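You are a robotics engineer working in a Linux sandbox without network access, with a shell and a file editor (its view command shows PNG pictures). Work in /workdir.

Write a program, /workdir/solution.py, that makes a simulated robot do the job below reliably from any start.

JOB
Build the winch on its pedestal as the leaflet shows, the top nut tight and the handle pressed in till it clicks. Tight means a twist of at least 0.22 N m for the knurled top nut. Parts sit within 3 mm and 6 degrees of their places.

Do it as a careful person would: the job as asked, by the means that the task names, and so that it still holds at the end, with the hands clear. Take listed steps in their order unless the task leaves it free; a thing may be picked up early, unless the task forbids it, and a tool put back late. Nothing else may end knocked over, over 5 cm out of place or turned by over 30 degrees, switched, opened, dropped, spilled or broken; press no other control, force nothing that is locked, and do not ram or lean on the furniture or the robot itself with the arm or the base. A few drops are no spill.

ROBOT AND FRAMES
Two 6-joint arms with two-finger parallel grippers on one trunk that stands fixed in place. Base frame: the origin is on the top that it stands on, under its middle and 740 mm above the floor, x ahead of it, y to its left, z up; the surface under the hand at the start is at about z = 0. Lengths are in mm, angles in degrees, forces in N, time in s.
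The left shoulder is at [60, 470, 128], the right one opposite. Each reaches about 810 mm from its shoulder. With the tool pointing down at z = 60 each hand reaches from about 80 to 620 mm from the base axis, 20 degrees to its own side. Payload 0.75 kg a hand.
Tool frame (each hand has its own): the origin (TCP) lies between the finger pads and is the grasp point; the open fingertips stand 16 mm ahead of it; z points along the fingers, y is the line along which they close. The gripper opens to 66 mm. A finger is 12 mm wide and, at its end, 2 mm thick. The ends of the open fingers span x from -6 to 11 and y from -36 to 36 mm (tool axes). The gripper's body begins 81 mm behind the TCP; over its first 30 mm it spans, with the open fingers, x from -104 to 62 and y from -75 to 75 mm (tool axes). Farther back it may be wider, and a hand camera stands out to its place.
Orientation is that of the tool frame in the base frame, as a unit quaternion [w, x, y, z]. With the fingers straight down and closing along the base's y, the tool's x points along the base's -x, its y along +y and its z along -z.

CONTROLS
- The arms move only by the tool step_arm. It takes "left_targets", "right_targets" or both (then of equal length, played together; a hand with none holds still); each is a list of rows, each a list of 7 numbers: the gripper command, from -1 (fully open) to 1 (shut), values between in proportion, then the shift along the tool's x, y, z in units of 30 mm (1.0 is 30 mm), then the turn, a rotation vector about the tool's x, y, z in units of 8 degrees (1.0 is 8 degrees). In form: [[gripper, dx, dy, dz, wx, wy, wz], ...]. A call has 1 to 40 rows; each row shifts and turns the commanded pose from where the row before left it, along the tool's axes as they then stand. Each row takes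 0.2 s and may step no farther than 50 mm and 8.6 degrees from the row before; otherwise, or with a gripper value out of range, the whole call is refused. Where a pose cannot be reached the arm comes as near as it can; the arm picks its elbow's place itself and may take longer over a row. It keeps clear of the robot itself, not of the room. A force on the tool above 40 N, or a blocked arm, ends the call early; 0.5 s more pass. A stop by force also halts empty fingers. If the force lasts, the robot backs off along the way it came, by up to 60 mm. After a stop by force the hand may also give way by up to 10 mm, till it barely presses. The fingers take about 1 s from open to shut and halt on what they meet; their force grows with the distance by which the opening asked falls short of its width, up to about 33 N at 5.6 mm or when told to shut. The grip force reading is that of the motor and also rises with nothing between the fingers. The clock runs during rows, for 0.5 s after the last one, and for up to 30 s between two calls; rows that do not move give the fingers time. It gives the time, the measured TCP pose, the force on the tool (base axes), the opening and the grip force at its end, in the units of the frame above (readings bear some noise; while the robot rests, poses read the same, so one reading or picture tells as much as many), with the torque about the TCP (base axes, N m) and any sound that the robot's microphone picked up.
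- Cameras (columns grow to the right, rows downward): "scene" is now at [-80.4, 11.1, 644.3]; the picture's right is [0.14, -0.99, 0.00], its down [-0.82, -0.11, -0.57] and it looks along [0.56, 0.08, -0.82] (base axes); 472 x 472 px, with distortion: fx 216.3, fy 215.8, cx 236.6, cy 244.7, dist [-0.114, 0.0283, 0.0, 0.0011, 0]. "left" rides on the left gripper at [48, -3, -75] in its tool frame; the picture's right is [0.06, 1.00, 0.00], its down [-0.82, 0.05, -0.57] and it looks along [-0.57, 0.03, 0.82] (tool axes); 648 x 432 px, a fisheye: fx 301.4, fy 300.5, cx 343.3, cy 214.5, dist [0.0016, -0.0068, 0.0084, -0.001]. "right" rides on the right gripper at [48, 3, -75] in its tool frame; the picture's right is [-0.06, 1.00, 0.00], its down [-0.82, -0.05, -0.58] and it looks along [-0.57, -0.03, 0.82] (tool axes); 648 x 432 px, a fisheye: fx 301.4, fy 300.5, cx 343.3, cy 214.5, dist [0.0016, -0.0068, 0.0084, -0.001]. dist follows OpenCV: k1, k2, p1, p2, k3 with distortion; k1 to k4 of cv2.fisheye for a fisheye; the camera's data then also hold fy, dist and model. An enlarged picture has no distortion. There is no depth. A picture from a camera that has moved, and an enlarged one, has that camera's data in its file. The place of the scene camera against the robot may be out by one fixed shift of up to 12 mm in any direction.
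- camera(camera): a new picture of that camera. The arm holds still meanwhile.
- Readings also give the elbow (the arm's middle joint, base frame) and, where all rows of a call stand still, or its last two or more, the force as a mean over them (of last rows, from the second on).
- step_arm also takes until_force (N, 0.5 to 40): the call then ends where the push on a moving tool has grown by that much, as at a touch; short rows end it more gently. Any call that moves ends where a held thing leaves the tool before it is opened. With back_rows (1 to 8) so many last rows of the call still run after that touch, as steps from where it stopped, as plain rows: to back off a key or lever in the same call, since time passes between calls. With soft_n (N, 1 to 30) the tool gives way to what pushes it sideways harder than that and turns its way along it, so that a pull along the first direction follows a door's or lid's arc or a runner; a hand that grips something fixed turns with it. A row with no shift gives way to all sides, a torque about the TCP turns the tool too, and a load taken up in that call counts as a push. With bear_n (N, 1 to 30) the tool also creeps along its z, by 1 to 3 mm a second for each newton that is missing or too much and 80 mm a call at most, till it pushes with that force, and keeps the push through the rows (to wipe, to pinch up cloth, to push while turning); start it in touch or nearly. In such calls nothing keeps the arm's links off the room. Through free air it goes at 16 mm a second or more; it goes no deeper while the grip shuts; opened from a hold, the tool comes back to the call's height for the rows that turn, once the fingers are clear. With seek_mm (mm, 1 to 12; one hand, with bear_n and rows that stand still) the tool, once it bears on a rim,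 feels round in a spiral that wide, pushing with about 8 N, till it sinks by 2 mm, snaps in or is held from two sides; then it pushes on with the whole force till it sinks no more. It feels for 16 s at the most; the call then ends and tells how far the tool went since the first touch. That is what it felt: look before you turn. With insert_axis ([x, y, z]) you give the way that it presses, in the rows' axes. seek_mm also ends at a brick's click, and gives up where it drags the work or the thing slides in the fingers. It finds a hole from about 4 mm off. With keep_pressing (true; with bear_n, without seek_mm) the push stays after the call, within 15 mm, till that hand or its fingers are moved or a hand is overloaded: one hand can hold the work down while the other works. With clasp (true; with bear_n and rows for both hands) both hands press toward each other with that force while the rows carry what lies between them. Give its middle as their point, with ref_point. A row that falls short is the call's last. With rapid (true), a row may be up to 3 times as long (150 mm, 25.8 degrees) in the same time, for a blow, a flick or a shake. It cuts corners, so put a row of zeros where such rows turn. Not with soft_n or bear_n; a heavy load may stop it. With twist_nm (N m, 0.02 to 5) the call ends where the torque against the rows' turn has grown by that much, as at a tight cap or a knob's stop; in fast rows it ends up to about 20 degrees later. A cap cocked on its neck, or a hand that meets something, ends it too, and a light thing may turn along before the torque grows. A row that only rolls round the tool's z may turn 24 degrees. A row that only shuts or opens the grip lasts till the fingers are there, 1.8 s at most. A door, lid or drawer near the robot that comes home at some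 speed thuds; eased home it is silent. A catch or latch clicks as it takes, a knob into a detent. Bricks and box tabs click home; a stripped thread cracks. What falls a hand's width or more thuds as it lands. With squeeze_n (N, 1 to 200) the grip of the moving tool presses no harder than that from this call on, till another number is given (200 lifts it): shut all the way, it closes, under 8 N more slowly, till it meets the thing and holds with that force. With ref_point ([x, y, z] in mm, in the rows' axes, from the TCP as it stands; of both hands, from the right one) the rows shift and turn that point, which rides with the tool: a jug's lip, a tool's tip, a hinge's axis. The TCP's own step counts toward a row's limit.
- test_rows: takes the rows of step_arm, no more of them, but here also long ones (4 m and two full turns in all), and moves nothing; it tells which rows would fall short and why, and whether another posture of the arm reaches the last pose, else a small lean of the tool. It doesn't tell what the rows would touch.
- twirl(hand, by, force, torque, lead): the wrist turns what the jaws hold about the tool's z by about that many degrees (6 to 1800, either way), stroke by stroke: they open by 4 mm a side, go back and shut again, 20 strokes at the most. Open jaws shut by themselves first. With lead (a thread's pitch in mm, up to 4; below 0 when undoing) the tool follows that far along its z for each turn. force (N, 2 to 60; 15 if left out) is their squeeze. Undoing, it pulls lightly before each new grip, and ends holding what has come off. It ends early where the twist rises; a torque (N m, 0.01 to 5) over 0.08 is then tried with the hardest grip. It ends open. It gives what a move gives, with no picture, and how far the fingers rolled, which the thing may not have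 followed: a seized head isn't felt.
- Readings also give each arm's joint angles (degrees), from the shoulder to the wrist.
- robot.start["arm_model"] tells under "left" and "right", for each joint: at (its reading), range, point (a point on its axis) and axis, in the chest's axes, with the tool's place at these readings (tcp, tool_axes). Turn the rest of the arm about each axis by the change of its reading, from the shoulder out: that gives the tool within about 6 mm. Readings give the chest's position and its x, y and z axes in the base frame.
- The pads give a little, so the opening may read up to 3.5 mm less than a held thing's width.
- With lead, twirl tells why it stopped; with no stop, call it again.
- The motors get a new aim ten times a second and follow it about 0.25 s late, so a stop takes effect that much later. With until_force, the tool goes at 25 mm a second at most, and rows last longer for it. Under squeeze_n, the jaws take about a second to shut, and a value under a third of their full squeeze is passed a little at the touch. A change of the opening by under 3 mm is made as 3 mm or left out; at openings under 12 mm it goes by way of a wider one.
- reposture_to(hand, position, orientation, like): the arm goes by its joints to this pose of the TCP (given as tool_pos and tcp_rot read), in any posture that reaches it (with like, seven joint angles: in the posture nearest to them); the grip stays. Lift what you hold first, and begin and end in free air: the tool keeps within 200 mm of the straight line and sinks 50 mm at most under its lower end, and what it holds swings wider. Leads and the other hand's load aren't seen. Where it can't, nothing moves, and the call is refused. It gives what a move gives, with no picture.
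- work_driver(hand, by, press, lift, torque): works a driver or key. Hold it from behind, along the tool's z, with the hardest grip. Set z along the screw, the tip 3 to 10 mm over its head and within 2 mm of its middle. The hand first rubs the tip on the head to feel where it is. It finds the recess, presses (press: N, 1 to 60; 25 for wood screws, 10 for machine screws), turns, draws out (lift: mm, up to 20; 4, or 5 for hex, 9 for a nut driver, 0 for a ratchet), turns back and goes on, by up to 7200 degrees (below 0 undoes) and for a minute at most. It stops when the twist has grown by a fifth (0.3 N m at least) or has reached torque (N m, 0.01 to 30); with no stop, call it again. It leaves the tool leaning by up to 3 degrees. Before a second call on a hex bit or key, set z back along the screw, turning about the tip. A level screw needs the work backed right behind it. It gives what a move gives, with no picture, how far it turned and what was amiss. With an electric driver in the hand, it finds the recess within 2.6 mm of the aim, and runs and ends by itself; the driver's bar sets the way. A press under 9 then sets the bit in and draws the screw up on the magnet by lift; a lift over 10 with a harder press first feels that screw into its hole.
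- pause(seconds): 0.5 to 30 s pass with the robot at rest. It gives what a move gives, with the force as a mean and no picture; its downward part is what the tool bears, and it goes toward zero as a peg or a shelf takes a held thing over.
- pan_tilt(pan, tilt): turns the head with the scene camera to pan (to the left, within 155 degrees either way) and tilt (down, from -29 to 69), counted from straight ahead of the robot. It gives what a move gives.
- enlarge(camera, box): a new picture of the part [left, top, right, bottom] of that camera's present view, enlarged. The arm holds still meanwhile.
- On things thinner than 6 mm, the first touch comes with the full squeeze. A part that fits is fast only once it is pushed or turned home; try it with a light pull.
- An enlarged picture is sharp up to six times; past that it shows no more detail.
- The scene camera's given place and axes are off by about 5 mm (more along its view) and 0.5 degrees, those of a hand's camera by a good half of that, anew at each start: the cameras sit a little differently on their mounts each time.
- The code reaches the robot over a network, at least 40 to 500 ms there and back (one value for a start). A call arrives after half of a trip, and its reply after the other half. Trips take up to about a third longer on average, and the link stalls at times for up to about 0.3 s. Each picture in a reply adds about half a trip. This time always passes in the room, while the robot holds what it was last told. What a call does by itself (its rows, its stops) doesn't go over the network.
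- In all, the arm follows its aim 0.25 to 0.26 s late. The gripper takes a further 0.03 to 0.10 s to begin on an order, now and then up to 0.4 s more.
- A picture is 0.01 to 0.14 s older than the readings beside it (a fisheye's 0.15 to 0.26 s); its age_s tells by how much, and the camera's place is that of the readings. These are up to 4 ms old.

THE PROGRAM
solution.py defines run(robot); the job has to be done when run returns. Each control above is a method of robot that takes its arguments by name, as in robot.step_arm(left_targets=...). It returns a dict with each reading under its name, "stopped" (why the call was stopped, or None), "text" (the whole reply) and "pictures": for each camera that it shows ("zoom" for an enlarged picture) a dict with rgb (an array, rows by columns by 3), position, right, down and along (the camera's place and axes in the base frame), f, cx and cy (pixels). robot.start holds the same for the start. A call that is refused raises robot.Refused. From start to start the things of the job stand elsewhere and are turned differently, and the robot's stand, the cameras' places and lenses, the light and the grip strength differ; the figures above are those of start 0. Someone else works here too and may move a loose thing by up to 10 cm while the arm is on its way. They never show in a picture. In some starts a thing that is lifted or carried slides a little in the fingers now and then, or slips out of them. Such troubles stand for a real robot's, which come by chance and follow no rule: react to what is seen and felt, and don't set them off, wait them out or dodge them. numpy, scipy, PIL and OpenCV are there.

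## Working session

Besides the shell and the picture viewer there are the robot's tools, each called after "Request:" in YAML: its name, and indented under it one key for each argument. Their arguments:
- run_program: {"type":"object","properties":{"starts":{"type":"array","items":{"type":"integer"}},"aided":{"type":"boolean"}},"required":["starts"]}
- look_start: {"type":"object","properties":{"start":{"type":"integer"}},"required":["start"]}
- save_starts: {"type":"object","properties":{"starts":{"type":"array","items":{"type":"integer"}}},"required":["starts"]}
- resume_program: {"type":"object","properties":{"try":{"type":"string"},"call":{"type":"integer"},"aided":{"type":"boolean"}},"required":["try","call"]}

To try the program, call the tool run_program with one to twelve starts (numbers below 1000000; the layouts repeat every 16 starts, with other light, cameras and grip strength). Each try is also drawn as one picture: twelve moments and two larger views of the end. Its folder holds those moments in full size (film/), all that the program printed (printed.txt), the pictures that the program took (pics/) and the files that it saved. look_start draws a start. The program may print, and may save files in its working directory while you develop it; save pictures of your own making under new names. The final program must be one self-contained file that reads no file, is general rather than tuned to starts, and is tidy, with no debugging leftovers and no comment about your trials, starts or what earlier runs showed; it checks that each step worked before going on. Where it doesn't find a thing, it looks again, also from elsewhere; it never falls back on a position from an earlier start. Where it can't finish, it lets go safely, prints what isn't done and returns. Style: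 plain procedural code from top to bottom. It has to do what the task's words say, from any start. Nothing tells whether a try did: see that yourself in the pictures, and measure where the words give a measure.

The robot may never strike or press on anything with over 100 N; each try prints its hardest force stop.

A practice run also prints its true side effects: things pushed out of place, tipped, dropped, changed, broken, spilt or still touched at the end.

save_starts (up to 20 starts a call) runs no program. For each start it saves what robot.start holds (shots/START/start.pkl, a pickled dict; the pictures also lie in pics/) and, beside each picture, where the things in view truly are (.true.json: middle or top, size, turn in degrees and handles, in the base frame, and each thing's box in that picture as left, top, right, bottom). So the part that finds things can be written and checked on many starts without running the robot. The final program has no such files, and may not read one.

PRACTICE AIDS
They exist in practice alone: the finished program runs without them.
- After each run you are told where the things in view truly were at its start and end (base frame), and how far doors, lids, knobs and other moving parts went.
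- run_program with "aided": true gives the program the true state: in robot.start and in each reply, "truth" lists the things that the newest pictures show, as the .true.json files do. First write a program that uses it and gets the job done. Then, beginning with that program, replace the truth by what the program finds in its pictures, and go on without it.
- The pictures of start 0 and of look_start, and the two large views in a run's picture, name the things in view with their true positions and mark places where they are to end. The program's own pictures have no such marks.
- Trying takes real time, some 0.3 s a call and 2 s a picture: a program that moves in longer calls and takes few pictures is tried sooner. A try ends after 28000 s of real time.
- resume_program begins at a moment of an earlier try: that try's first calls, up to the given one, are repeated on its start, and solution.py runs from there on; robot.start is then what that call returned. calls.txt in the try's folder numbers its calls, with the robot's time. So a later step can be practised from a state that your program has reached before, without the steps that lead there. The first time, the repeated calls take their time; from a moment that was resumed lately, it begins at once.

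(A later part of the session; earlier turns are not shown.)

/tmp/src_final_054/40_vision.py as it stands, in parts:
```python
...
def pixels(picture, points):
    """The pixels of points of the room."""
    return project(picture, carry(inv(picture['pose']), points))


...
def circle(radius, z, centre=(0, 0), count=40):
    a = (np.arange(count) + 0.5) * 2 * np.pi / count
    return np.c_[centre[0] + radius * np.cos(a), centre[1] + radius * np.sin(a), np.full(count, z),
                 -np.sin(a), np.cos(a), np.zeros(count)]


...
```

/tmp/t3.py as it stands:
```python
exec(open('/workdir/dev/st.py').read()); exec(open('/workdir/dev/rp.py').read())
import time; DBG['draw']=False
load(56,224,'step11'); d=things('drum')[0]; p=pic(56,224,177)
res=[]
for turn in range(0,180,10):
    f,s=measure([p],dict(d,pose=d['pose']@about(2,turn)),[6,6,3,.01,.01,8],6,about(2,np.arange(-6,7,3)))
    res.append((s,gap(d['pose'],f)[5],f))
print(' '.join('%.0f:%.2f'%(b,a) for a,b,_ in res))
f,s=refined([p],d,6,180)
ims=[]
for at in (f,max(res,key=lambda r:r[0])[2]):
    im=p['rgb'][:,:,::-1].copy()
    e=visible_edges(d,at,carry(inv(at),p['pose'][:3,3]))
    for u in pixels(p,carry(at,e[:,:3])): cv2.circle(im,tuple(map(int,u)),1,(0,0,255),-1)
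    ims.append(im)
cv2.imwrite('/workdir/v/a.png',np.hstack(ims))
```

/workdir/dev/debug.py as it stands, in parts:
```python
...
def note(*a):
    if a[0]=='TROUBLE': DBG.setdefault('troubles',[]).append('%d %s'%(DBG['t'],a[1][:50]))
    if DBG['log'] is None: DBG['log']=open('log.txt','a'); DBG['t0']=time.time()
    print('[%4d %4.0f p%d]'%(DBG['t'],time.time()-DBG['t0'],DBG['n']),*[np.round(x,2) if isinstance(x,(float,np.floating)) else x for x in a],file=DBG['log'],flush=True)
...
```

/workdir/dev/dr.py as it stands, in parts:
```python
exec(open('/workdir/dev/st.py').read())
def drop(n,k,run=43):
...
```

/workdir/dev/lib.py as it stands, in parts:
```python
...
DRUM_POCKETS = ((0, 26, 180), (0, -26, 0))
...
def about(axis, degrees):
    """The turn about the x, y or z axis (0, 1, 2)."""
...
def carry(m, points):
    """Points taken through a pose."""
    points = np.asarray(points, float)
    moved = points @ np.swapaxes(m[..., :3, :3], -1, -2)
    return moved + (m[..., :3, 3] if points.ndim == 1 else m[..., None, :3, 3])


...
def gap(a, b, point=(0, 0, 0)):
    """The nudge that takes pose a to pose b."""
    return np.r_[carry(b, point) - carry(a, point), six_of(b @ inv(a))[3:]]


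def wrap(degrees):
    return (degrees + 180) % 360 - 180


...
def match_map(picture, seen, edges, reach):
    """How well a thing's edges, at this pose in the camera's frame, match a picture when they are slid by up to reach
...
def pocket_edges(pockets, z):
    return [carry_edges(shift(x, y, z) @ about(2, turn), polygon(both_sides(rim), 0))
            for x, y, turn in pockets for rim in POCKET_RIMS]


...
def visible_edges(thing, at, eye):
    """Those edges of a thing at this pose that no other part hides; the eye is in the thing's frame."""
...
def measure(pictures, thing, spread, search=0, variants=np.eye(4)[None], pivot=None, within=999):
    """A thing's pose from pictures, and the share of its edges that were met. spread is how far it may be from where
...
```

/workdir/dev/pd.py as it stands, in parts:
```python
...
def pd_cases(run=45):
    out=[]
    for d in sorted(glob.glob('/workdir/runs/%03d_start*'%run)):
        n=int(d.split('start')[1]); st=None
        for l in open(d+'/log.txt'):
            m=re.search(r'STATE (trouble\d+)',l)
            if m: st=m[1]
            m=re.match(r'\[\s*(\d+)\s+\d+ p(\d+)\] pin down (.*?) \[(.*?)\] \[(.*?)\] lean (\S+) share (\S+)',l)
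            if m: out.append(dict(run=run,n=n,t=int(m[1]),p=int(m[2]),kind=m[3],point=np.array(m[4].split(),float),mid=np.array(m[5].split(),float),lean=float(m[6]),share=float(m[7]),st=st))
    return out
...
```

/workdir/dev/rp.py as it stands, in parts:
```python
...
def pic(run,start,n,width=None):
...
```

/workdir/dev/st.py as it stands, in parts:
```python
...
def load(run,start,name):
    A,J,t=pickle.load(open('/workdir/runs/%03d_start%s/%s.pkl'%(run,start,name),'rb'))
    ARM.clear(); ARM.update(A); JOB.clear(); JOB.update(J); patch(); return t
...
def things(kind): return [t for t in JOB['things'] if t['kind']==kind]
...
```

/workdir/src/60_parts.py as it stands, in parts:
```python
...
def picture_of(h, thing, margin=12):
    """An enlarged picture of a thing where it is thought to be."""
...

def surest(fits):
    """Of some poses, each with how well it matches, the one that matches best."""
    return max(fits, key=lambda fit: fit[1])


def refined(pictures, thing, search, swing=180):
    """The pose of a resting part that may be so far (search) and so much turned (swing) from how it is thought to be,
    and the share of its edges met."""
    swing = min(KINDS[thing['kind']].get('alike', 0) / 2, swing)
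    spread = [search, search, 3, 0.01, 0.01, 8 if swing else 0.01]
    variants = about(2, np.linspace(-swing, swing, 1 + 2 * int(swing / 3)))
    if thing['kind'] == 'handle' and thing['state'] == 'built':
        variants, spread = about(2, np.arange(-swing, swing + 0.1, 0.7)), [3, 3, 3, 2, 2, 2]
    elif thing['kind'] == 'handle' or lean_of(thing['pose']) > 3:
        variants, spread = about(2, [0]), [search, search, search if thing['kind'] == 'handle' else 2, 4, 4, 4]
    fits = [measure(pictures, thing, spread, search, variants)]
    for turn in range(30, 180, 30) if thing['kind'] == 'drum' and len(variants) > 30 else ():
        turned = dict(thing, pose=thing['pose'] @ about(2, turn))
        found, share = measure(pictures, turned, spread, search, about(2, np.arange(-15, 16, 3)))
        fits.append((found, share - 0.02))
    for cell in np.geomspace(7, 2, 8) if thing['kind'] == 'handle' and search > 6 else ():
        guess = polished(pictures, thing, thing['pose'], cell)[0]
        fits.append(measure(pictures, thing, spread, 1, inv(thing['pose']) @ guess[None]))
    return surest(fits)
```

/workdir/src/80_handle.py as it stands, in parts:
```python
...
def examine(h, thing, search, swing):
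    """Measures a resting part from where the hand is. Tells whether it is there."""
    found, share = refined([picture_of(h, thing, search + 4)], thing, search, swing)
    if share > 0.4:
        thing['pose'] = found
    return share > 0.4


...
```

View /workdir/v/a.png

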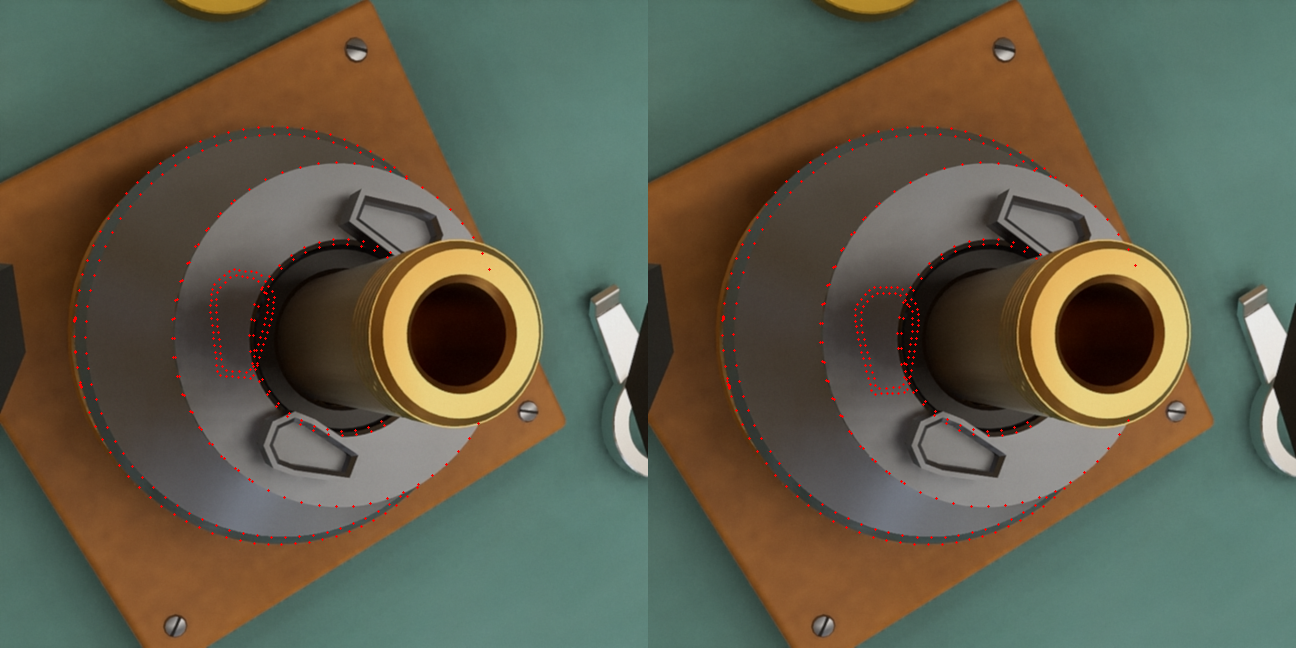

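```bash
cd /workdir; cat >> /tmp/t3.py <<'E'
ims=[]
for s,b,at in res:
  if round(b) in (136,139,146):
    im=p['rgb'][:,:,::-1].copy()
    e=visible_edges(d,at,carry(inv(at),p['pose'][:3,3]))
    for u in pixels(p,carry(at,e[:,:3])): cv2.circle(im,tuple(map(int,u)),1,(0,0,255),-1)
    ims.append(cv2.resize(im[140:520,160:520],None,fx=1.4,fy=1.4))
cv2.imwrite('/workdir/v/a.png',np.hstack(ims))
E
python /tmp/t3.py; cat src/40_vision.py
```

```text
3:0.54 3:0.54 25:0.55 25:0.55 45:0.59 53:0.62 65:0.63 72:0.63 84:0.61 93:0.60 94:0.59 118:0.57 122:0.55 136:0.59 139:0.61 146:0.59 152:0.51 177:0.49
# ---------------------------------------------------------------- cameras

def given_pose(picture):
    m = shift(*picture['position'])
    u, _, v = np.linalg.svd(np.array([picture['right'], picture['down'], picture['along']], float).T)
    m[:3, :3] = u @ v
    return m


def project(picture, points):
    """The pixels of points given in the camera's own frame."""
    x, y, z = points[..., 0], points[..., 1], points[..., 2]
    k = picture.get('dist')
    if picture.get('model') == 'fisheye':
        r = np.hypot(x, y) + 1e-9
        angle = np.arctan2(r, z)
        scale = angle * np.polyval([k[3], k[2], k[1], k[0], 1], angle ** 2) / r
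        u, v = x * scale, y * scale
    else:
        u, v = x / np.maximum(z, 1e-3), y / np.maximum(z, 1e-3)
        if k is not None:
            r2 = np.minimum(u * u + v * v, 4)
            scale = np.polyval([k[4], k[1], k[0], 1], r2)
            u, v = (u * scale + 2 * k[2] * u * v + k[3] * (r2 + 2 * u * u),
                    v * scale + 2 * k[3] * u * v + k[2] * (r2 + 2 * v * v))
    return np.stack([picture['f'] * u + picture['cx'], picture.get('fy', picture['f']) * v + picture['cy']], -1)


def pixels(picture, points):
    """The pixels of points of the room."""
    return project(picture, carry(inv(picture['pose']), points))


def snap(camera, points=None, margin=10):
    """A new picture; with points (in the camera's own frame), an enlarged one that takes them in."""
    if points is None:
        reply = JOB['robot'].camera(camera=camera)
    else:
        whole = JOB['lens'][camera]
        size = np.array(whole['rgb'].shape[1::-1])
        spots = np.clip(project(whole, np.asarray(points, float)), 0, size)
        half = np.clip(np.ptp(spots, axis=0).max() / 2 + margin, 40, size.min() / 2)
        middle = np.clip((spots.min(0) + spots.max(0)) / 2, half, size - half)
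        reply = JOB['robot'].enlarge(camera=camera, box=[int(v) for v in np.r_[middle - half, middle + half]])
    picture = dict(next(iter(reply['pictures'].values())), camera=camera)
    if points is not None:
        picture['scale'] = picture['f'] / np.mean(points, 0)[2]
    if camera in ARM:
        picture.update(q=ARM[camera]['q'], width=ARM[camera]['width'], pose=camera_pose(camera, ARM[camera]['q']))
    else:
        picture['pose'] = given_pose(picture)
    note_picture(picture, reply)  #D
    return picture


def sample(image, spots):
    spots = spots.astype(np.float32)
    return cv2.remap(image, spots[..., 0], spots[..., 1], cv2.INTER_LINEAR, borderMode=cv2.BORDER_REPLICATE)


def tones(picture):
    """Log brightness and two colour differences, in which an edge is as strong in shade as in light."""
    if 'tones' not in picture:
        level = np.log(cv2.GaussianBlur(picture['rgb'].astype(np.float32), (0, 0), 1.0) + 4) / 2
        red, green, blue = np.moveaxis(level, 2, 0)
        picture['tones'] = np.dstack([level.mean(2), 1.5 * (red - green), green - blue])
    return picture['tones']


def grain(picture):
    """How strong an edge the picture's grain alone may make at each pixel."""
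    if 'grain' not in picture:
        rough = np.uint8(np.minimum(4000 * norm(cv2.Laplacian(tones(picture), -1), axis=2), 255))
        picture['grain'] = np.float32(cv2.medianBlur(rough, 31) * 1.15 / 4000)
    return picture['grain']


# ---------------------------------------------------------------- fitting a thing's edges to pictures
# Edges are rows of a point and the direction of the edge there, in the thing's own frame.

def circle(radius, z, centre=(0, 0), count=40):
    a = (np.arange(count) + 0.5) * 2 * np.pi / count
    return np.c_[centre[0] + radius * np.cos(a), centre[1] + radius * np.sin(a), np.full(count, z),
                 -np.sin(a), np.cos(a), np.zeros(count)]


def segment(a, b, count=8):
    a, b = np.array(a, float), np.array(b, float)
    return np.c_[a + (np.arange(count)[:, None] + 0.5) / count * (b - a), np.tile((b - a) / norm(b - a), (count, 1))]


def polygon(corners, z, spacing=1.5):
    corners = np.c_[corners, np.full(len(corners), z)]
    return np.vstack([segment(a, b, 1 + int(norm(b - a) / spacing)) for a, b in zip(corners, np.roll(corners, -1, 0))])


def flanks(low, high, eye, count=10):
    """The two outlines, seen from the eye, of an upright cylinder or cone between two circles (radius, height)."""
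    (r0, z0), (r1, z1) = low, high
    at_eye = r0 + (r1 - r0) * (eye[2] - z0) / (z1 - z0)
    spread = np.degrees(np.arccos(np.clip(at_eye / (norm(eye[:2]) + 1e-9), -1, 1)))
    ways = [about(2, heading(eye) + s * spread)[:2, 0] for s in (-1, 1)]
    return np.vstack([segment([*r0 * way, z0], [*r1 * way, z1], count) for way in ways])


def behind(points, eye, radius, low, high, centre=(0, 0)):
    """Which points an upright cylinder hides from the eye."""
    ray, start = eye - points[:, :3], points[:, :2] - centre
    a, b = (ray[:, :2] ** 2).sum(1) + 1e-9, (start * ray[:, :2]).sum(1)
    square = b * b - a * ((start ** 2).sum(1) - radius ** 2)
    root = np.sqrt(np.maximum(square, 0))
    levels = np.sort((np.array([low, high]) - points[:, 2:3]) / (ray[:, 2:] + 1e-9), axis=1)
    enter = np.maximum(np.maximum((-b - root) / a, levels[:, 0]), 0)
    return (square > 0) & (np.minimum(np.minimum((root - b) / a, levels[:, 1]), 1) > enter)


def edge_pixels(picture, seen, edges):
    """Where edges lie in a picture, and their normals; seen is the thing's pose in the camera's frame."""
    spots = project(picture, carry(seen, edges[:, :3]))
    along = project(picture, carry(seen, edges[:, :3] + 0.1 * edges[:, 3:6])) - spots
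    along /= norm(along, axis=1, keepdims=True) + 1e-12
    return spots, along[:, ::-1] * [-1, 1]


def uncovered(picture, spots, border=4):
    """Which pixels lie in the picture and are not behind the camera's own fingers."""
    height, width = picture['rgb'].shape[:2]
    inside = ((spots > border) & (spots < (width - border - 1, height - border - 1))).all(-1)
    if 'fingers' not in picture:
        picture['fingers'] = finger_mask(picture)
    return inside & (picture['fingers'][np.clip(spots[..., 1], 0, height - 1).astype(int),
                                        np.clip(spots[..., 0], 0, width - 1).astype(int)] == 0)


def nearest_edges(picture, spots, normals, reach):
    """How far along each normal the likeliest edge of the picture lies, and its strength."""
    steps = np.arange(-reach - 2, reach + 3.0)
    across = spots[:, None] + steps[:, None] * normals[:, None]
    strip = sum(sample(tones(picture), across + k * normals[:, None, ::-1] * [-1, 1]) for k in (-2, 0, 2)) / 3
    slope = norm(strip[:, 2:] - strip[:, :-2], axis=2) / 2
    peaks = (slope[:, 1:-1] >= slope[:, 2:]) & (slope[:, 1:-1] > slope[:, :-2])
    score = peaks * np.sqrt(slope[:, 1:-1]) * np.exp(-(steps[2:-2] / reach) ** 2)
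    rows, best = np.arange(len(spots)), score.argmax(1) + 1
    before, top, after = slope[rows, best - 1], slope[rows, best], slope[rows, best + 1]
    offset = steps[best + 1] + np.clip(0.5 * (before - after) / (before - 2 * top + after - 1e-12), -0.5, 0.5)
    return offset, top * (score.max(1) > 0)


def fit_edges(pictures, edges_from, seen_in, x, spread, reaches=(10, 6, 4, 3), prior=None):
    """Fits the numbers x so that a thing's edges lie on those of the pictures. seen_in(x, picture) is the thing's
    pose in the camera's frame, edges_from(eye, picture) its visible edges, spread how far x may be from the prior.
    Returns x, the share of the visible edges that were met, their number, and what the pictures tell about x."""
    x = np.array(x, float)
    prior = x.copy() if prior is None else prior
    stiffness = np.diag(1 / np.asarray(spread, float) ** 2)
    for reach in reaches:
        misses, effects, firm, count = [np.zeros(0)], [np.zeros((0, len(x)))], [np.zeros(0, bool)], 0
        for picture in pictures:
            seen = seen_in(x, picture)
            edges = edges_from(inv(seen)[:3, 3], picture)
            spots, normals = edge_pixels(picture, seen, edges)
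            keep = uncovered(picture, spots)
            if not keep.any():
                continue
            edges, spots, normals = edges[keep], spots[keep], normals[keep]
            offset, strength = nearest_edges(picture, spots, normals, reach)
            points = edges[:, :3]
            effect = slopes(lambda y: (project(picture, carry(seen_in(y, picture), points)) * normals).sum(1), x)[1]
            misses.append(-offset[strength > FAINTEST_EDGE])
            effects.append(effect[strength > FAINTEST_EDGE])
            firm.append((strength > sample(grain(picture), spots[None])[0])[strength > FAINTEST_EDGE])
            count += len(edges)
        miss, effect, change = np.concatenate(misses), np.vstack(effects), np.zeros(len(x))
        for scale in np.linspace(reach / 2, reach / 5, 8):
            weight = 1 / (1 + ((miss + effect @ change) / scale) ** 2) ** 2
            told = effect.T @ (effect * weight[:, None])
            change = -np.linalg.solve(told + stiffness, effect.T @ (weight * miss) + stiffness @ (x - prior))
        x += change
    met = (abs(miss + effect @ change) < 1.2) & np.concatenate(firm)
    return x, met.sum() / max(count, 1), count, told


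def ridges_of(picture, shrink):
    """How much each pixel of a shrunken picture stands out as an edge, for eight directions."""
    if shrink not in picture:
        small = cv2.resize(tones(picture), None, fx=1 / shrink, fy=1 / shrink, interpolation=cv2.INTER_AREA)
        small = cv2.GaussianBlur(small, (0, 0), 1.0)
        free = uncovered(picture, (np.dstack(np.meshgrid(*map(np.arange, small.shape[1::-1]))) + 0.5) * shrink)
        gx, gy = cv2.Sobel(small, -1, 1, 0) / 8, cv2.Sobel(small, -1, 0, 1) / 8
        picture[shrink] = []
        for a in np.arange(8) * np.pi / 8:
            ridge = norm(gx * np.float32(np.cos(a)) + gy * np.float32(np.sin(a)), axis=2)
            ridge /= ridge + 0.02
            picture[shrink].append(np.pad((ridge - cv2.GaussianBlur(ridge, (0, 0), 6)) * free, 70))
    return picture[shrink]


def match_map(picture, seen, edges, reach):
    """How well a thing's edges, at this pose in the camera's frame, match a picture when they are slid by up to reach
    pixels: a square map of the slides, and how many pixels its cells are wide."""
    shrink = round(max(1.0, reach / 30), 1)
    ridges, r = ridges_of(picture, shrink), int(reach / shrink) + 1
    spots, normals = edge_pixels(picture, seen, edges)
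    match = np.zeros((2 * r + 1, 2 * r + 1), np.float32)
    corners = np.round((spots + 0.5) / shrink - 0.5).astype(int) + 70 - r
    for (u, v), k in zip(corners, np.round(heading(normals) / 22.5).astype(int) % 8):
        if 0 <= u < ridges[k].shape[1] - 2 * r and 0 <= v < ridges[k].shape[0] - 2 * r:
            match += ridges[k][v:v + 2 * r + 1, u:u + 2 * r + 1]
    return match / max(len(edges), 1), shrink


def match_poses(picture, seen, edges, cell):
    """How well a thing's edges match a picture, blurred to cells of so many pixels, at some poses near the first."""
    shrink = round(max(1.0, cell), 1)
    spots = (project(picture, carry(seen, edges[:, :3])) + 0.5) / shrink + 69.5
    ways = np.round(heading(edge_pixels(picture, seen[0], edges)[1]) / 22.5).astype(int) % 8
    ridges = ridges_of(picture, shrink)
    return sum(sample(ridges[k], spots[:, ways == k]).sum(1) for k in set(ways)) / max(len(edges), 1)


def slide_to_match(picture, guesses, edges, reach):
    """Of some guesses at a thing's pose in the camera's frame, the one that matches the picture best when it is
    slid by up to reach pixels. Returns its index and the slide."""
    maps, shrinks = zip(*[match_map(picture, seen, edges, reach) for seen in guesses])
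    index, v, u = np.unravel_index(np.argmax(maps), np.shape(maps))
    return index, (np.array([u, v]) - len(maps[0]) // 2) * shrinks[0]
```

View /workdir/v/a.png

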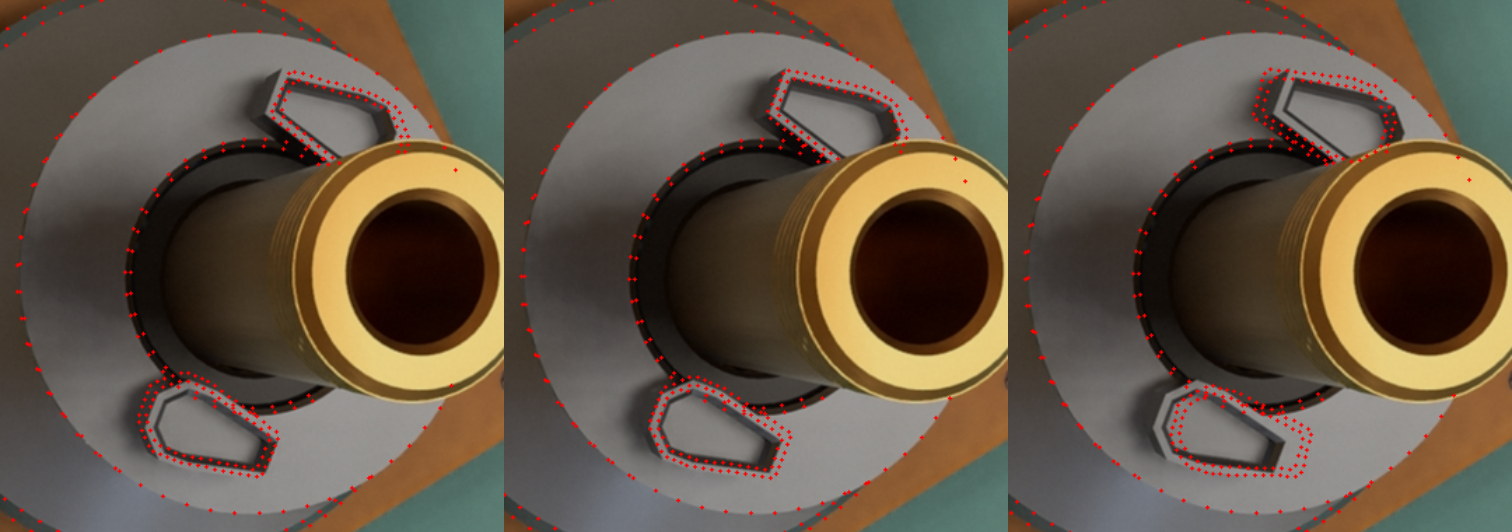

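```bash
cd /workdir; cat > /tmp/t4.py <<'E'
exec(open('/workdir/dev/st.py').read()); exec(open('/workdir/dev/rp.py').read())
import time,re; DBG['draw']=False
def test(run,start,state,n):
    load(run,start,state); d=things('drum')[0]
    if d['state']!='built': return
    p=pic(run,start,n); t=time.time(); p['scale']=p['f']/norm(p['pose'][:3,3]-d['pose'][:3,3]-(0,0,90))
    f,s=measure([p],d,[6,6,3,.01,.01,8],6,about(2,np.linspace(-90,90,61)))
    turns=np.arange(-90,90,2); edges=np.vstack(pocket_edges(DRUM_POCKETS,99))
    m=np.array([match_map(p,inv(p['pose'])@f@about(2,a),edges,2*p['scale'])[0].max() for a in turns])
    k=m.argmax(); far=abs(wrap(2*(turns-turns[k])))>30
    print(run,start,n,'fit %.1f share %.2f | best %d %.3f next %.3f at0 %.3f'%(gap(d['pose'],f)[5],s,turns[k],m[k],m[far].max(),m[45]),'%.1fs'%(time.time()-t),flush=True)
test(56,224,'step11',177); test(56,224,'step11',179)
for dd in sorted(glob.glob('/workdir/runs/05[0136]_start*'))+sorted(glob.glob('/workdir/runs/04[789]_start*')):
    run,start=map(int,re.findall(r'(\d+)_start(\d+)',dd)[0])
    if not os.path.exists(dd+'/step11.pkl') or not os.path.exists(dd+'/log.txt') or not glob.glob(dd+'/pics/*zoom*'): continue
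    L=open(dd+'/log.txt').read()
    ns=[int(x)-1 for x in re.findall(r'p(\d+)\] inspect drum',L)]
    try:
        test(run,start,'step11',ns[0])
        if os.path.exists(dd+'/step13.pkl') and len(ns)>1: test(run,start,'step13',ns[-1])
    except Exception as e: print(run,start,repr(e))
E
timeout 550 python /tmp/t4.py
```

```text
56 224 177 fit 2.8 share 0.58 | best -44 0.112 next 0.055 at0 0.055 0.4s
56 224 179 fit -3.2 share 0.69 | best -4 0.131 next 0.055 at0 0.092 0.4s
50 57 151 fit -1.0 share 0.74 | best 0 0.095 next 0.049 at0 0.095 0.3s
50 57 171 fit 2.1 share 0.86 | best 0 0.097 next 0.042 at0 0.097 0.3s
50 58 185 fit 2.5 share 0.59 | best -2 0.101 next 0.051 at0 0.077 0.3s
50 58 225 fit -18.9 share 0.52 | best -4 0.096 next 0.056 at0 0.060 0.4s
50 59 146 fit -0.5 share 0.66 | best 0 0.142 next 0.055 at0 0.142 0.4s
50 60 143 fit -0.0 share 0.75 | best -2 0.102 next 0.060 at0 0.069 0.4s
50 60 160 fit -3.2 share 0.69 | best -4 0.098 next 0.057 at0 0.091 0.3s
50 61 151 fit -4.6 share 0.68 | best 2 0.074 next 0.046 at0 0.071 0.3s
50 61 182 fit -20.4 share 0.72 | best 2 0.108 next 0.053 at0 0.085 0.3s
50 62 159 fit -2.8 share 0.64 | best 0 0.124 next 0.060 at0 0.124 0.3s
50 62 186 fit 0.1 share 0.56 | best -58 0.086 next 0.053 at0 0.032 0.3s
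50 63 140 fit 0.5 share 0.66 | best -4 0.088 next 0.052 at0 0.071 0.3s
50 63 159 fit -9.5 share 0.56 | best -42 0.082 next 0.051 at0 0.022 0.3s
51 56 135 fit -2.6 share 0.74 | best 0 0.096 next 0.050 at0 0.096 0.3s
51 56 157 fit -24.1 share 0.76 | best -2 0.084 next 0.044 at0 0.084 0.3s
51 64 154 fit 0.6 share 0.71 | best -4 0.105 next 0.057 at0 0.068 0.4s
51 64 182 fit -21.6 share 0.69 | best 0 0.124 next 0.049 at0 0.124 0.4s
51 65 154 fit -0.0 share 0.79 | best 2 0.093 next 0.046 at0 0.079 0.4s
51 65 171 fit -15.3 share 0.62 | best 0 0.121 next 0.055 at0 0.121 0.4s
51 66 135 fit 1.0 share 0.55 | best 0 0.138 next 0.057 at0 0.138 0.4s
51 66 152 fit 20.4 share 0.64 | best 0 0.095 next 0.069 at0 0.095 0.4s
51 67 136 fit 0.3 share 0.80 | best 2 0.086 next 0.051 at0 0.082 0.3s
51 67 153 fit -4.8 share 0.73 | best -38 0.068 next 0.050 at0 0.029 0.4s
51 68 197 fit 1.7 share 0.66 | best 0 0.101 next 0.046 at0 0.101 0.3s
51 68 212 fit 5.8 share 0.58 | best 0 0.092 next 0.045 at0 0.092 0.3s
51 69 215 fit 3.5 share 0.57 | best -2 0.111 next 0.060 at0 0.095 0.3s
51 69 243 fit -1.8 share 0.68 | best -50 0.091 next 0.042 at0 0.017 0.4s
51 70 183 fit -0.4 share 0.66 | best -2 0.098 next 0.050 at0 0.093 0.3s
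51 70 200 fit -18.5 share 0.69 | best -4 0.070 next 0.054 at0 0.060 0.3s
53 71 137 fit 0.2 share 0.73 | best -4 0.086 next 0.052 at0 0.067 0.3s
53 72 153 fit -4.7 share 0.74 | best -2 0.094 next 0.050 at0 0.082 0.3s
53 72 186 fit -23.8 share 0.69 | best 4 0.081 next 0.045 at0 0.075 0.3s
53 73 136 fit 0.1 share 0.69 | best -2 0.146 next 0.055 at0 0.107 0.4s
53 73 160 fit -2.4 share 0.79 | best 0 0.082 next 0.052 at0 0.082 0.4s
53 74 155 fit -1.9 share 0.62 | best 2 0.110 next 0.054 at0 0.089 0.4s
53 74 177 fit -18.5 share 0.71 | best -2 0.105 next 0.060 at0 0.097 0.3s
53 75 168 fit -0.7 share 0.69 | best 0 0.131 next 0.060 at0 0.131 0.4s
53 76 187 fit -0.0 share 0.79 | best -2 0.101 next 0.069 at0 0.072 0.4s
53 76 225 fit 0.6 share 0.78 | best -4 0.110 next 0.058 at0 0.074 0.4s
53 77 191 fit -0.8 share 0.77 | best 0 0.091 next 0.045 at0 0.091 0.3s
53 77 219 fit -28.8 share 0.65 | best 2 0.100 next 0.046 at0 0.065 0.4s
53 78 182 fit -0.2 share 0.64 | best 4 0.133 next 0.060 at0 0.081 0.4s
53 78 199 fit 2.0 share 0.63 | best -52 0.099 next 0.057 at0 0.038 0.3s
56 224 177 fit 2.8 share 0.58 | best -44 0.112 next 0.055 at0 0.055 0.4s
56 224 243 fit 0.2 share 0.66 | best 66 0.077 next 0.065 at0 0.032 0.4s
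56 227 204 fit -0.2 share 0.75 | best 0 0.088 next 0.061 at0 0.088 0.4s
56 227 263 fit -49.1 share 0.68 | best -2 0.102 next 0.059 at0 0.093 0.3s
56 230 177 fit 0.0 share 0.65 | best 0 0.141 next 0.055 at0 0.141 0.4s
56 230 198 fit -15.6 share 0.62 | best -4 0.109 next 0.056 at0 0.086 0.4s
56 231 151 fit -0.4 share 0.66 | best 0 0.143 next 0.060 at0 0.143 0.4s
48 48 156 fit -0.2 share 0.75 | best 2 0.082 next 0.050 at0 0.077 0.4s
48 48 186 fit -19.3 share 0.78 | best -6 0.074 next 0.049 at0 0.054 0.4s
48 49 143 fit 3.0 share 0.68 | best 2 0.072 next 0.045 at0 0.065 0.4s
48 49 166 fit -18.4 share 0.80 | best -6 0.089 next 0.049 at0 0.049 0.5s
48 50 135 fit -3.5 share 0.68 | best -2 0.113 next 0.048 at0 0.105 0.5s
48 50 160 fit 9.4 share 0.80 | best 6 0.088 next 0.045 at0 0.048 0.4s
48 51 152 fit -0.1 share 0.76 | best -2 0.115 next 0.062 at0 0.076 0.4s
48 51 181 fit -4.0 share 0.71 | best -52 0.108 next 0.056 at0 0.026 0.3s
48 52 160 fit 2.5 share 0.70 | best 0 0.131 next 0.053 at0 0.131 0.4s
48 52 181 fit 3.7 share 0.63 | best 0 0.116 next 0.046 at0 0.116 0.4s
48 53 165 fit -0.1 share 0.59 | best 2 0.094 next 0.060 at0 0.094 0.4s
48 53 179 fit 11.1 share 0.22 | best -70 0.046 next 0.044 at0 0.018 0.4s
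48 54 154 fit 0.0 share 0.72 | best -2 0.092 next 0.042 at0 0.090 0.4s
48 54 174 fit -22.8 share 0.80 | best -2 0.076 next 0.049 at0 0.072 0.4s
48 55 185 fit -3.2 share 0.65 | best 0 0.130 next 0.054 at0 0.130 0.4s
48 55 197 fit -4.3 share 0.79 | best 0 0.090 next 0.053 at0 0.090 0.4s
```

```bash
cd /workdir; for r in 050_start62 050_start63 051_start67 051_start69 053_start78 048_start51; do echo $r; grep -E "stroke drum|inspect drum" runs/$r/log.txt | cut -c1-90; done
python - <<'E'
import sys; sys.path.insert(0,'/workdir/dev'); from ed import *
sub('src/60_parts.py','''    for turn in range(30, 180, 30) if thing['kind'] == 'drum' and len(variants) > 30 else ():
        turned = dict(thing, pose=thing['pose'] @ about(2, turn))
        found, share = measure(pictures, turned, spread, search, about(2, np.arange(-15, 16, 3)))
        fits.append((found, share - 0.02))
''','')
sub('src/60_parts.py','''def surest(fits):''','''def pockets_turn(picture, at):
    """How far the drum is turned from this pose, going by its pockets alone, and rather by little than by much."""
    turns, edges = np.arange(-90, 90, 2), np.vstack(pocket_edges(DRUM_POCKETS, 99))
    matches = [match_map(picture, seen, edges, 2 * picture['scale'])[0].max()
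               for seen in inv(picture['pose']) @ at @ about(2, turns)]
    return turns[np.argmax(matches * np.where(abs(turns) < 12, 1.25, 1))]


def surest(fits):''')
sub('src/80_handle.py','''    found, share = refined([picture_of(h, thing, search + 4)], thing, search, swing)
    if share > 0.4:
        thing['pose'] = found
    return share > 0.4
''','''    picture = picture_of(h, thing, search + 4)
    found, share = refined([picture], thing, search, swing)
    if share > 0.4:
        thing['pose'] = found
        turn = pockets_turn(picture, found) if thing['kind'] == 'drum' and swing else 0
        if abs(turn) >= 12:
            note('pockets turn', turn)  #D
            thing['pose'] = found @ about(2, turn)
            thing['pose'] = refined([picture], thing, 2, 6)[0]
    return share > 0.4
''')
E
```

```text
050_start62
[1144  662 p160] inspect drum True [ 0.61  1.47 -0.63 -0.    0.    6.55]
[1172  674 p161] stroke drum 50.0 49.95 None [-0.2  2.2 -0.3] [-0.02, -0.07, -0.09]
[1182  678 p162] inspect drum True [ 0.8   0.41  1.95 -0.    0.   -4.14]
[1207  688 p163] stroke drum 4.19 4.1 None [ 0.3 -0.1 -0.2] [0.03, 0.1, 0.03]
[1216  693 p164] inspect drum True [ 1.02  0.14 -0.28 -0.    0.   -2.13]
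[1232  699 p165] stroke drum 2.22 2.01 None [-0.9  1.7  0. ] [0.02, -0.06, -0.09]
[1242  703 p166] inspect drum True [ 1.43 -0.02 -0.28 -0.   -0.   -0.7 ]
[1459  801 p182] stroke drum -50.0 -50.1 None [0.8 0.1 0.9] [-0.03, -0.11, -0.04]
[1469  806 p183] inspect drum True [ 0.89  1.02 -0.57 -0.    0.    6.5 ]
[1494  816 p184] stroke drum -12.04 -11.74 None [-1.1  1.   2.5] [0.08, -0.07, 0.08]
[1503  820 p185] inspect drum True [ 0.25 -0.64 -0.16 -0.    0.   -2.84]
[1527  829 p186] stroke drum 2.54 2.74 None [-2.8  3.8  1.8] [0.02, 0.04, 0.0]
[1537  833 p187] inspect drum True [ 1.4  -0.5   0.12 -0.   -0.   -1.45]
050_start63
[ 947  570 p141] inspect drum True [-0.02  1.04 -0.61 -0.   -0.    1.86]
[1043  615 p149] stroke drum 50.0 50.06 None [0.5 0.  0.2] [-0.05, -0.03, 0.03]
[1053  619 p150] inspect drum True [-0.25 -1.1  -1.93  0.   -0.    0.64]
[1173  670 p159] stroke drum -52.56 -52.2 None [-0.6 -0.1 -0.4] [-0.11, -0.1, 0.0]
[1182  673 p160] inspect drum True [ 0.51 -0.7  -1.68 -0.    0.    0.23]
051_start67
[ 963  576 p137] inspect drum True [-0.53  0.82 -0.96 -0.   -0.   -3.13]
[1038  613 p143] stroke drum 50.0 49.76 None [-1.2  2.5 -0.3] [0.04, 0.01, -0.01]
[1048  617 p144] inspect drum True [ 0.49  0.44 -1.83  0.   -0.   -0.05]
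[1172  684 p153] stroke drum -46.59 -46.48 None [-3.1  2.2 -0.2] [-0.16, -0.07, 0.08]
[1182  690 p154] inspect drum True [ 0.24 -0.21 -1.46 -0.   -0.    0.15]
051_start69
[1481  921 p216] inspect drum True [-1.16  1.28 -1.03  0.   -0.   -1.98]
[1635 1023 p225] stroke drum 40.0 40.04 None [ 0.2 -0.6  0.3] [-0.05, -0.02, 0.01]
[1645 1028 p226] inspect drum True [-1.51  1.2  -0.27  0.   -0.    1.01]
[1674 1039 p227] stroke drum 8.96 8.71 None [-0.1  0.1  0.6] [-0.05, -0.09, -0.02]
[1684 1044 p228] inspect drum True [ 0.14  0.09 -0.95 -0.   -0.   -0.36]
[1831 1120 p237] stroke drum -20.0 -19.83 None [ 0.3 -0.2 -1.1] [0.02, 0.0, 0.06]
[1841 1124 p238] inspect drum True [ 1.23  0.5  -0.86  0.   -0.    1.04]
[1858 1133 p239] stroke drum -20.0 -19.96 None [-1.7 -2.   0.3] [0.0, 0.02, 0.0]
[1868 1138 p240] inspect drum True [ 1.15  0.39 -0.87 -0.   -0.    0.31]
[1894 1148 p241] stroke drum -8.96 -9.05 None [-0.3  0.  -2.2] [0.07, -0.01, -0.05]
[1903 1153 p242] inspect drum True [ 0.3  -0.33 -0.88 -0.   -0.    2.89]
[1919 1160 p243] stroke drum -2.8 -2.69 None [0.2 1.  0.1] [0.06, 0.02, 0.01]
[1928 1164 p244] inspect drum True [ 0.23  0.1  -1.03  0.   -0.   -0.21]
053_start78
[1272  784 p183] inspect drum True [ 0.09  0.47 -0.42 -0.   -0.   -2.66]
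[1305  800 p184] stroke drum 50.0 49.83 None [0.8 1.7 0.5] [-0.04, -0.15, -0.04]
[1314  804 p185] inspect drum True [-0.75  0.16 -0.47 -0.    0.    3.62]
[1501  884 p199] stroke drum -50.0 -50.17 None [ 0.9  2.1 -0.1] [0.16, 0.01, -0.03]
[1511  888 p200] inspect drum True [-0.13 -0.72 -0.68 -0.    0.   -0.1 ]
048_start51
[ 937  547 p153] inspect drum True [-0.1  -0.2  -1.25 -0.    0.    2.98]
[1014  580 p159] stroke drum 50.0 50.0 None [-0.4 -0.9 -0.3] [0.02, 0.0, 0.02]
[1024  583 p160] inspect drum True [ 1.19  0.28 -1.37 -0.   -0.   -3.27]
[1046  592 p161] stroke drum 3.27 3.54 None [-0.3 -0.4  0.2] [-0.1, -0.05, 0.02]
[1055  595 p162] inspect drum True [ 0.14  0.82 -1.52 -0.    0.    4.01]
[1070  602 p163] stroke drum -4.28 -3.96 None [ 0.7 -0.5  0.6] [-0.03, -0.04, -0.01]
[1079  606 p164] inspect drum True [-0.44  1.23 -1.62 -0.    0.   -3.08]
[1095  613 p165] stroke drum 2.75 2.78 None [ 0.3 -0.6 -0.1] [0.05, 0.02, 0.04]
[1104  616 p166] inspect drum True [ 0.25  0.9  -1.53 -0.    0.   -2.97]
[1121  623 p167] stroke drum 2.95 2.87 None [-0.9 -0.2 -0.5] [0.01, -0.01, -0.01]
[1131  627 p168] inspect drum True [ 0.6   0.35 -1.42  0.    0.    0.14]
[1270  689 p179] stroke drum -50.0 -50.23 None [-0.6  0.7  1.4] [-0.01, 0.02, -0.06]
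[1280  692 p180] inspect drum True [-0.26 -0.73 -1.5  -0.    0.    6.27]
[1302  702 p181] stroke drum -9.07 -8.86 None [ 0.4 -1.  -0.5] [0.05, -0.04, 0.01]
[1312  705 p182] inspect drum True [ 0.01 -0.21 -1.69 -0.    0.   -0.51]
```

```bash
cd /workdir; sed -n 1,60p src/30_paths.py; grep -nE "pin down|TROUBLE|HARNESS|find " runs/056_start229/log.txt | cut -c1-150 | sed -n 1,80p
```

```text
# ---------------------------------------------------------------- keeping clear
# An obstacle is an upright rounded block: x, y, turn, half length, half width, rounding, top.

def block(x, y, radius, top, turn=0, length=0, width=0):
    return [x, y, turn, length, width, radius, top]


def hand_balls(width):
    """Balls (x, y, z, radius) that stand for a gripper with its fingers this far apart."""
    balls = []
    for z in (16, 10, 3, -5, -14, -24, -34, -45):
        k = (16 - z) / 61
        for x in np.linspace(-2.5 - 23.5 * k, 8.5 + 20.5 * k, 3 + int(4 * k)):
            balls += [(x, s * (width / 2 + t), z, 0) for s in (-1, 1) for t in (0, 2.5 + 21.5 * k)]
    balls += [(x, s * (width / 2 + t), -58, 0) for x in (-19, 0, 19) for s in (-1, 1) for t in (0, 12, 24)]
    balls += [(x, y, z, 0) for x, z in ((19, -70), (0, -70), (-19, -70), (30, -94), (-30, -94))
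              for y in np.linspace(-75, 75, 13)]
    balls += [(x, y, z, 0) for x, z in ((-87, -90), (-95, -93), (-104, -113), (-68, -130), (-70, -97), (-50, -100))
              for y in (-22, -7, 7, 22)]
    balls += [(x, y, z, 0) for x, z in ((54, -70), (63, -83), (50, -93), (41, -80)) for y in (-11, 0, 11)]
    balls += [(0, y, -115, 33) for y in (-15, 15)] + [(0, 0, z, 36) for z in (-145, -175, -200, -225)]
    return np.array(balls, float)


def distances(balls, obstacles):
    """How far each ball is from the nearest obstacle."""
    o = np.array(obstacles, float).reshape(-1, 7)
    flat = balls.reshape(-1, 4)
    near = flat[:, 2] - flat[:, 3]
    for x, y, turn, length, width, radius, top in o:
        size = np.hypot(length, width) + radius + 80
        k = np.flatnonzero((abs(flat[:, 0] - x) < size) & (abs(flat[:, 1] - y) < size) & (flat[:, 2] < top + 80))
        local = abs((flat[k, :2] - (x, y)) @ about(2, turn)[:2, :2])
        side = norm(np.maximum(local - (length, width), 0), axis=1) - radius
        above = flat[k, 2] - top
        apart = np.where((side > 0) & (above > 0), np.hypot(side, above), np.maximum(side, above))
        near[k] = np.minimum(near[k], apart - flat[k, 3])
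    return near.reshape(balls.shape[:-1])


def arm_balls(h, q, width, load=None):
    """The balls of a hand, of what it holds and of its forearm, at a stack of joint readings."""
    own = hand_balls(width) if load is None else np.vstack([hand_balls(width), load])
    elbow, wrist, _ = chain(h, q + ARM[h]['errors'][:6])
    forearm = np.stack([elbow[:, :3, 3] * k + wrist[:, :3, 3] * (1 - k) for k in np.linspace(0.15, 1, 6)], 1)
    centres = np.concatenate([carry(hand_pose(h, q), own[:, :3]), forearm + ARM[h]['errors'][6:9]], 1)
    radii = np.broadcast_to(np.r_[own[:, 3], [42] * 6], centres.shape[:2])
    return np.dstack([centres, radii])


def present_balls(h):
    return arm_balls(h, ARM[h]['q'][None], ARM[h]['width'], ARM[h]['load'])[0]


def clearance(h, q, width, obstacles, load=None, tips=0, theirs=None):
    """The least distance of an arm from the obstacles, the top and the other arm, for a stack of joint readings.
    The fingers' ends count as so much (tips) farther off; theirs are the other arm's balls, if not its present ones."""
    q = np.atleast_2d(q)
    clear = np.full(len(q), -99.0)
    ok = joint_room(q) > -10
74:[ 186  227 p78] find drum [358.98 189.76  45.32] 0.0 0.73
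75:[ 186  232 p78] find handle [347.16  69.07  52.69] 4.45 0.82
164:[ 186  257 p78] find flat jaw [179.05 289.08   6.85] 0.0 0.87
165:[ 186  257 p78] find deep jaw [125.3  154.6   16.02] 0.0 0.81
166:[ 186  257 p78] find spindle [ 490.   -143.15   64.82] 0.0 0.72
353:[ 186  279 p78] find gear [523.54 -50.64   6.09] 0.0 0.9
354:[ 186  279 p78] find cage [148.57 -73.7   11.86] 0.0 0.89
355:[ 186  279 p78] find spacer [ 570.2  -276.04    5.09] 0.0 0.88
356:[ 186  279 p78] find cage [ 258.11 -246.34   11.83] 0.0 0.86
357:[ 186  279 p78] find feeder [ 400.94 -379.51    4.96] 0.0 0.85
358:[ 186  279 p78] find gear [ 406.62 -247.71    6.1 ] 0.0 0.82
359:[ 186  279 p78] find nut [315.97 330.42   6.36] 0.0 0.82
360:[ 186  279 p78] find ring [326.46 462.14   4.55] 0.0 0.76
361:[ 186  279 p78] find washer [ 491.38 -302.07   14.87] 0.0 0.71
462:[ 186  291 p78] find pawl [477.89 -64.74   7.1 ] 0.0 0.96
463:[ 186  291 p78] find pawl [ 285.62 -141.05    7.03] 0.0 0.93
464:[ 186  291 p78] find pawl [ 439.73 -136.94    7.11] 0.0 0.93
465:[ 186  291 p78] find pawl [ 258.34 -345.77    7.02] 0.0 0.91
466:[ 186  291 p78] find pin [ 667.27 -295.37   15.  ] 0.0 0.89
467:[ 186  291 p78] find pin [ 407.38 -166.84   15.03] 0.0 0.86
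526:[ 394  432 p92] HARNESS slip gear [381.21  62.41 198.53]
528:[ 398  435 p92] TROUBLE the gear slipped out 
533:[ 430  474 p106] pin down gear [402.    2.  189.1] [402.57   1.84 176.43] lean 73.46 share 0.61
592:[ 588  591 p120] TROUBLE the gear is not under the hand 
597:[ 621  627 p134] pin down gear [ 654. -558.    6.] [ 666.95 -542.81   16.02] lean 90.37 share 0.06
601:[ 630  636 p136] pin down gear [ 654. -422.    6.] [ 646.29 -418.07    2.54] lean 90.38 share 0.03
605:[ 638  643 p138] pin down gear [ 654. -530.    6.] [ 652.95 -526.93   16.  ] lean 89.56 share 0.03
609:[ 645  650 p140] pin down gear [ 654. -510.    6.] [ 669.47 -529.07   15.56] lean 90.15 share 0.03
613:[ 653  657 p142] pin down gear [ 654. -490.    6.] [ 647.75 -507.06   16.16] lean 88.12 share 0.04
617:[ 662  675 p144] pin down gear [398.53 -18.1  169.23] [389.75 -30.05 175.93] lean 69.71 share 0.6
623:[ 676  684 p146] TROUBLE the gear is not where it was 
628:[ 706  713 p160] pin down gear [  34. -358.   26.] [  36.88 -370.91   17.06] lean 113.7 share 0.6
629:[ 706  716 p160] TROUBLE no hand can take the gear 
634:[ 733  747 p174] pin down gear [ -42. -422.    6.] [ -52.83 -409.69    0.73] lean 60.66 share 0.61
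637:[ 741  753 p174] TROUBLE the right arm was stopped on its way: out of reach 
641:[ 754  760 p174] TROUBLE the right arm was stopped on its way: out of reach 
645:[ 767  767 p174] TROUBLE the right arm was stopped on its way: out of reach 
649:[ 781  776 p174] TROUBLE the right arm was stopped on its way: out of reach 
653:[ 795  783 p174] TROUBLE the right arm was stopped on its way: out of reach 
657:[ 808  792 p174] TROUBLE the right arm was stopped on its way: out of reach 
661:[ 822  799 p174] TROUBLE the right arm was stopped on its way: out of reach 
665:[ 836  806 p174] TROUBLE the right arm was stopped on its way: out of reach 
669:[ 849  815 p174] TROUBLE the right arm was stopped on its way: out of reach 
```

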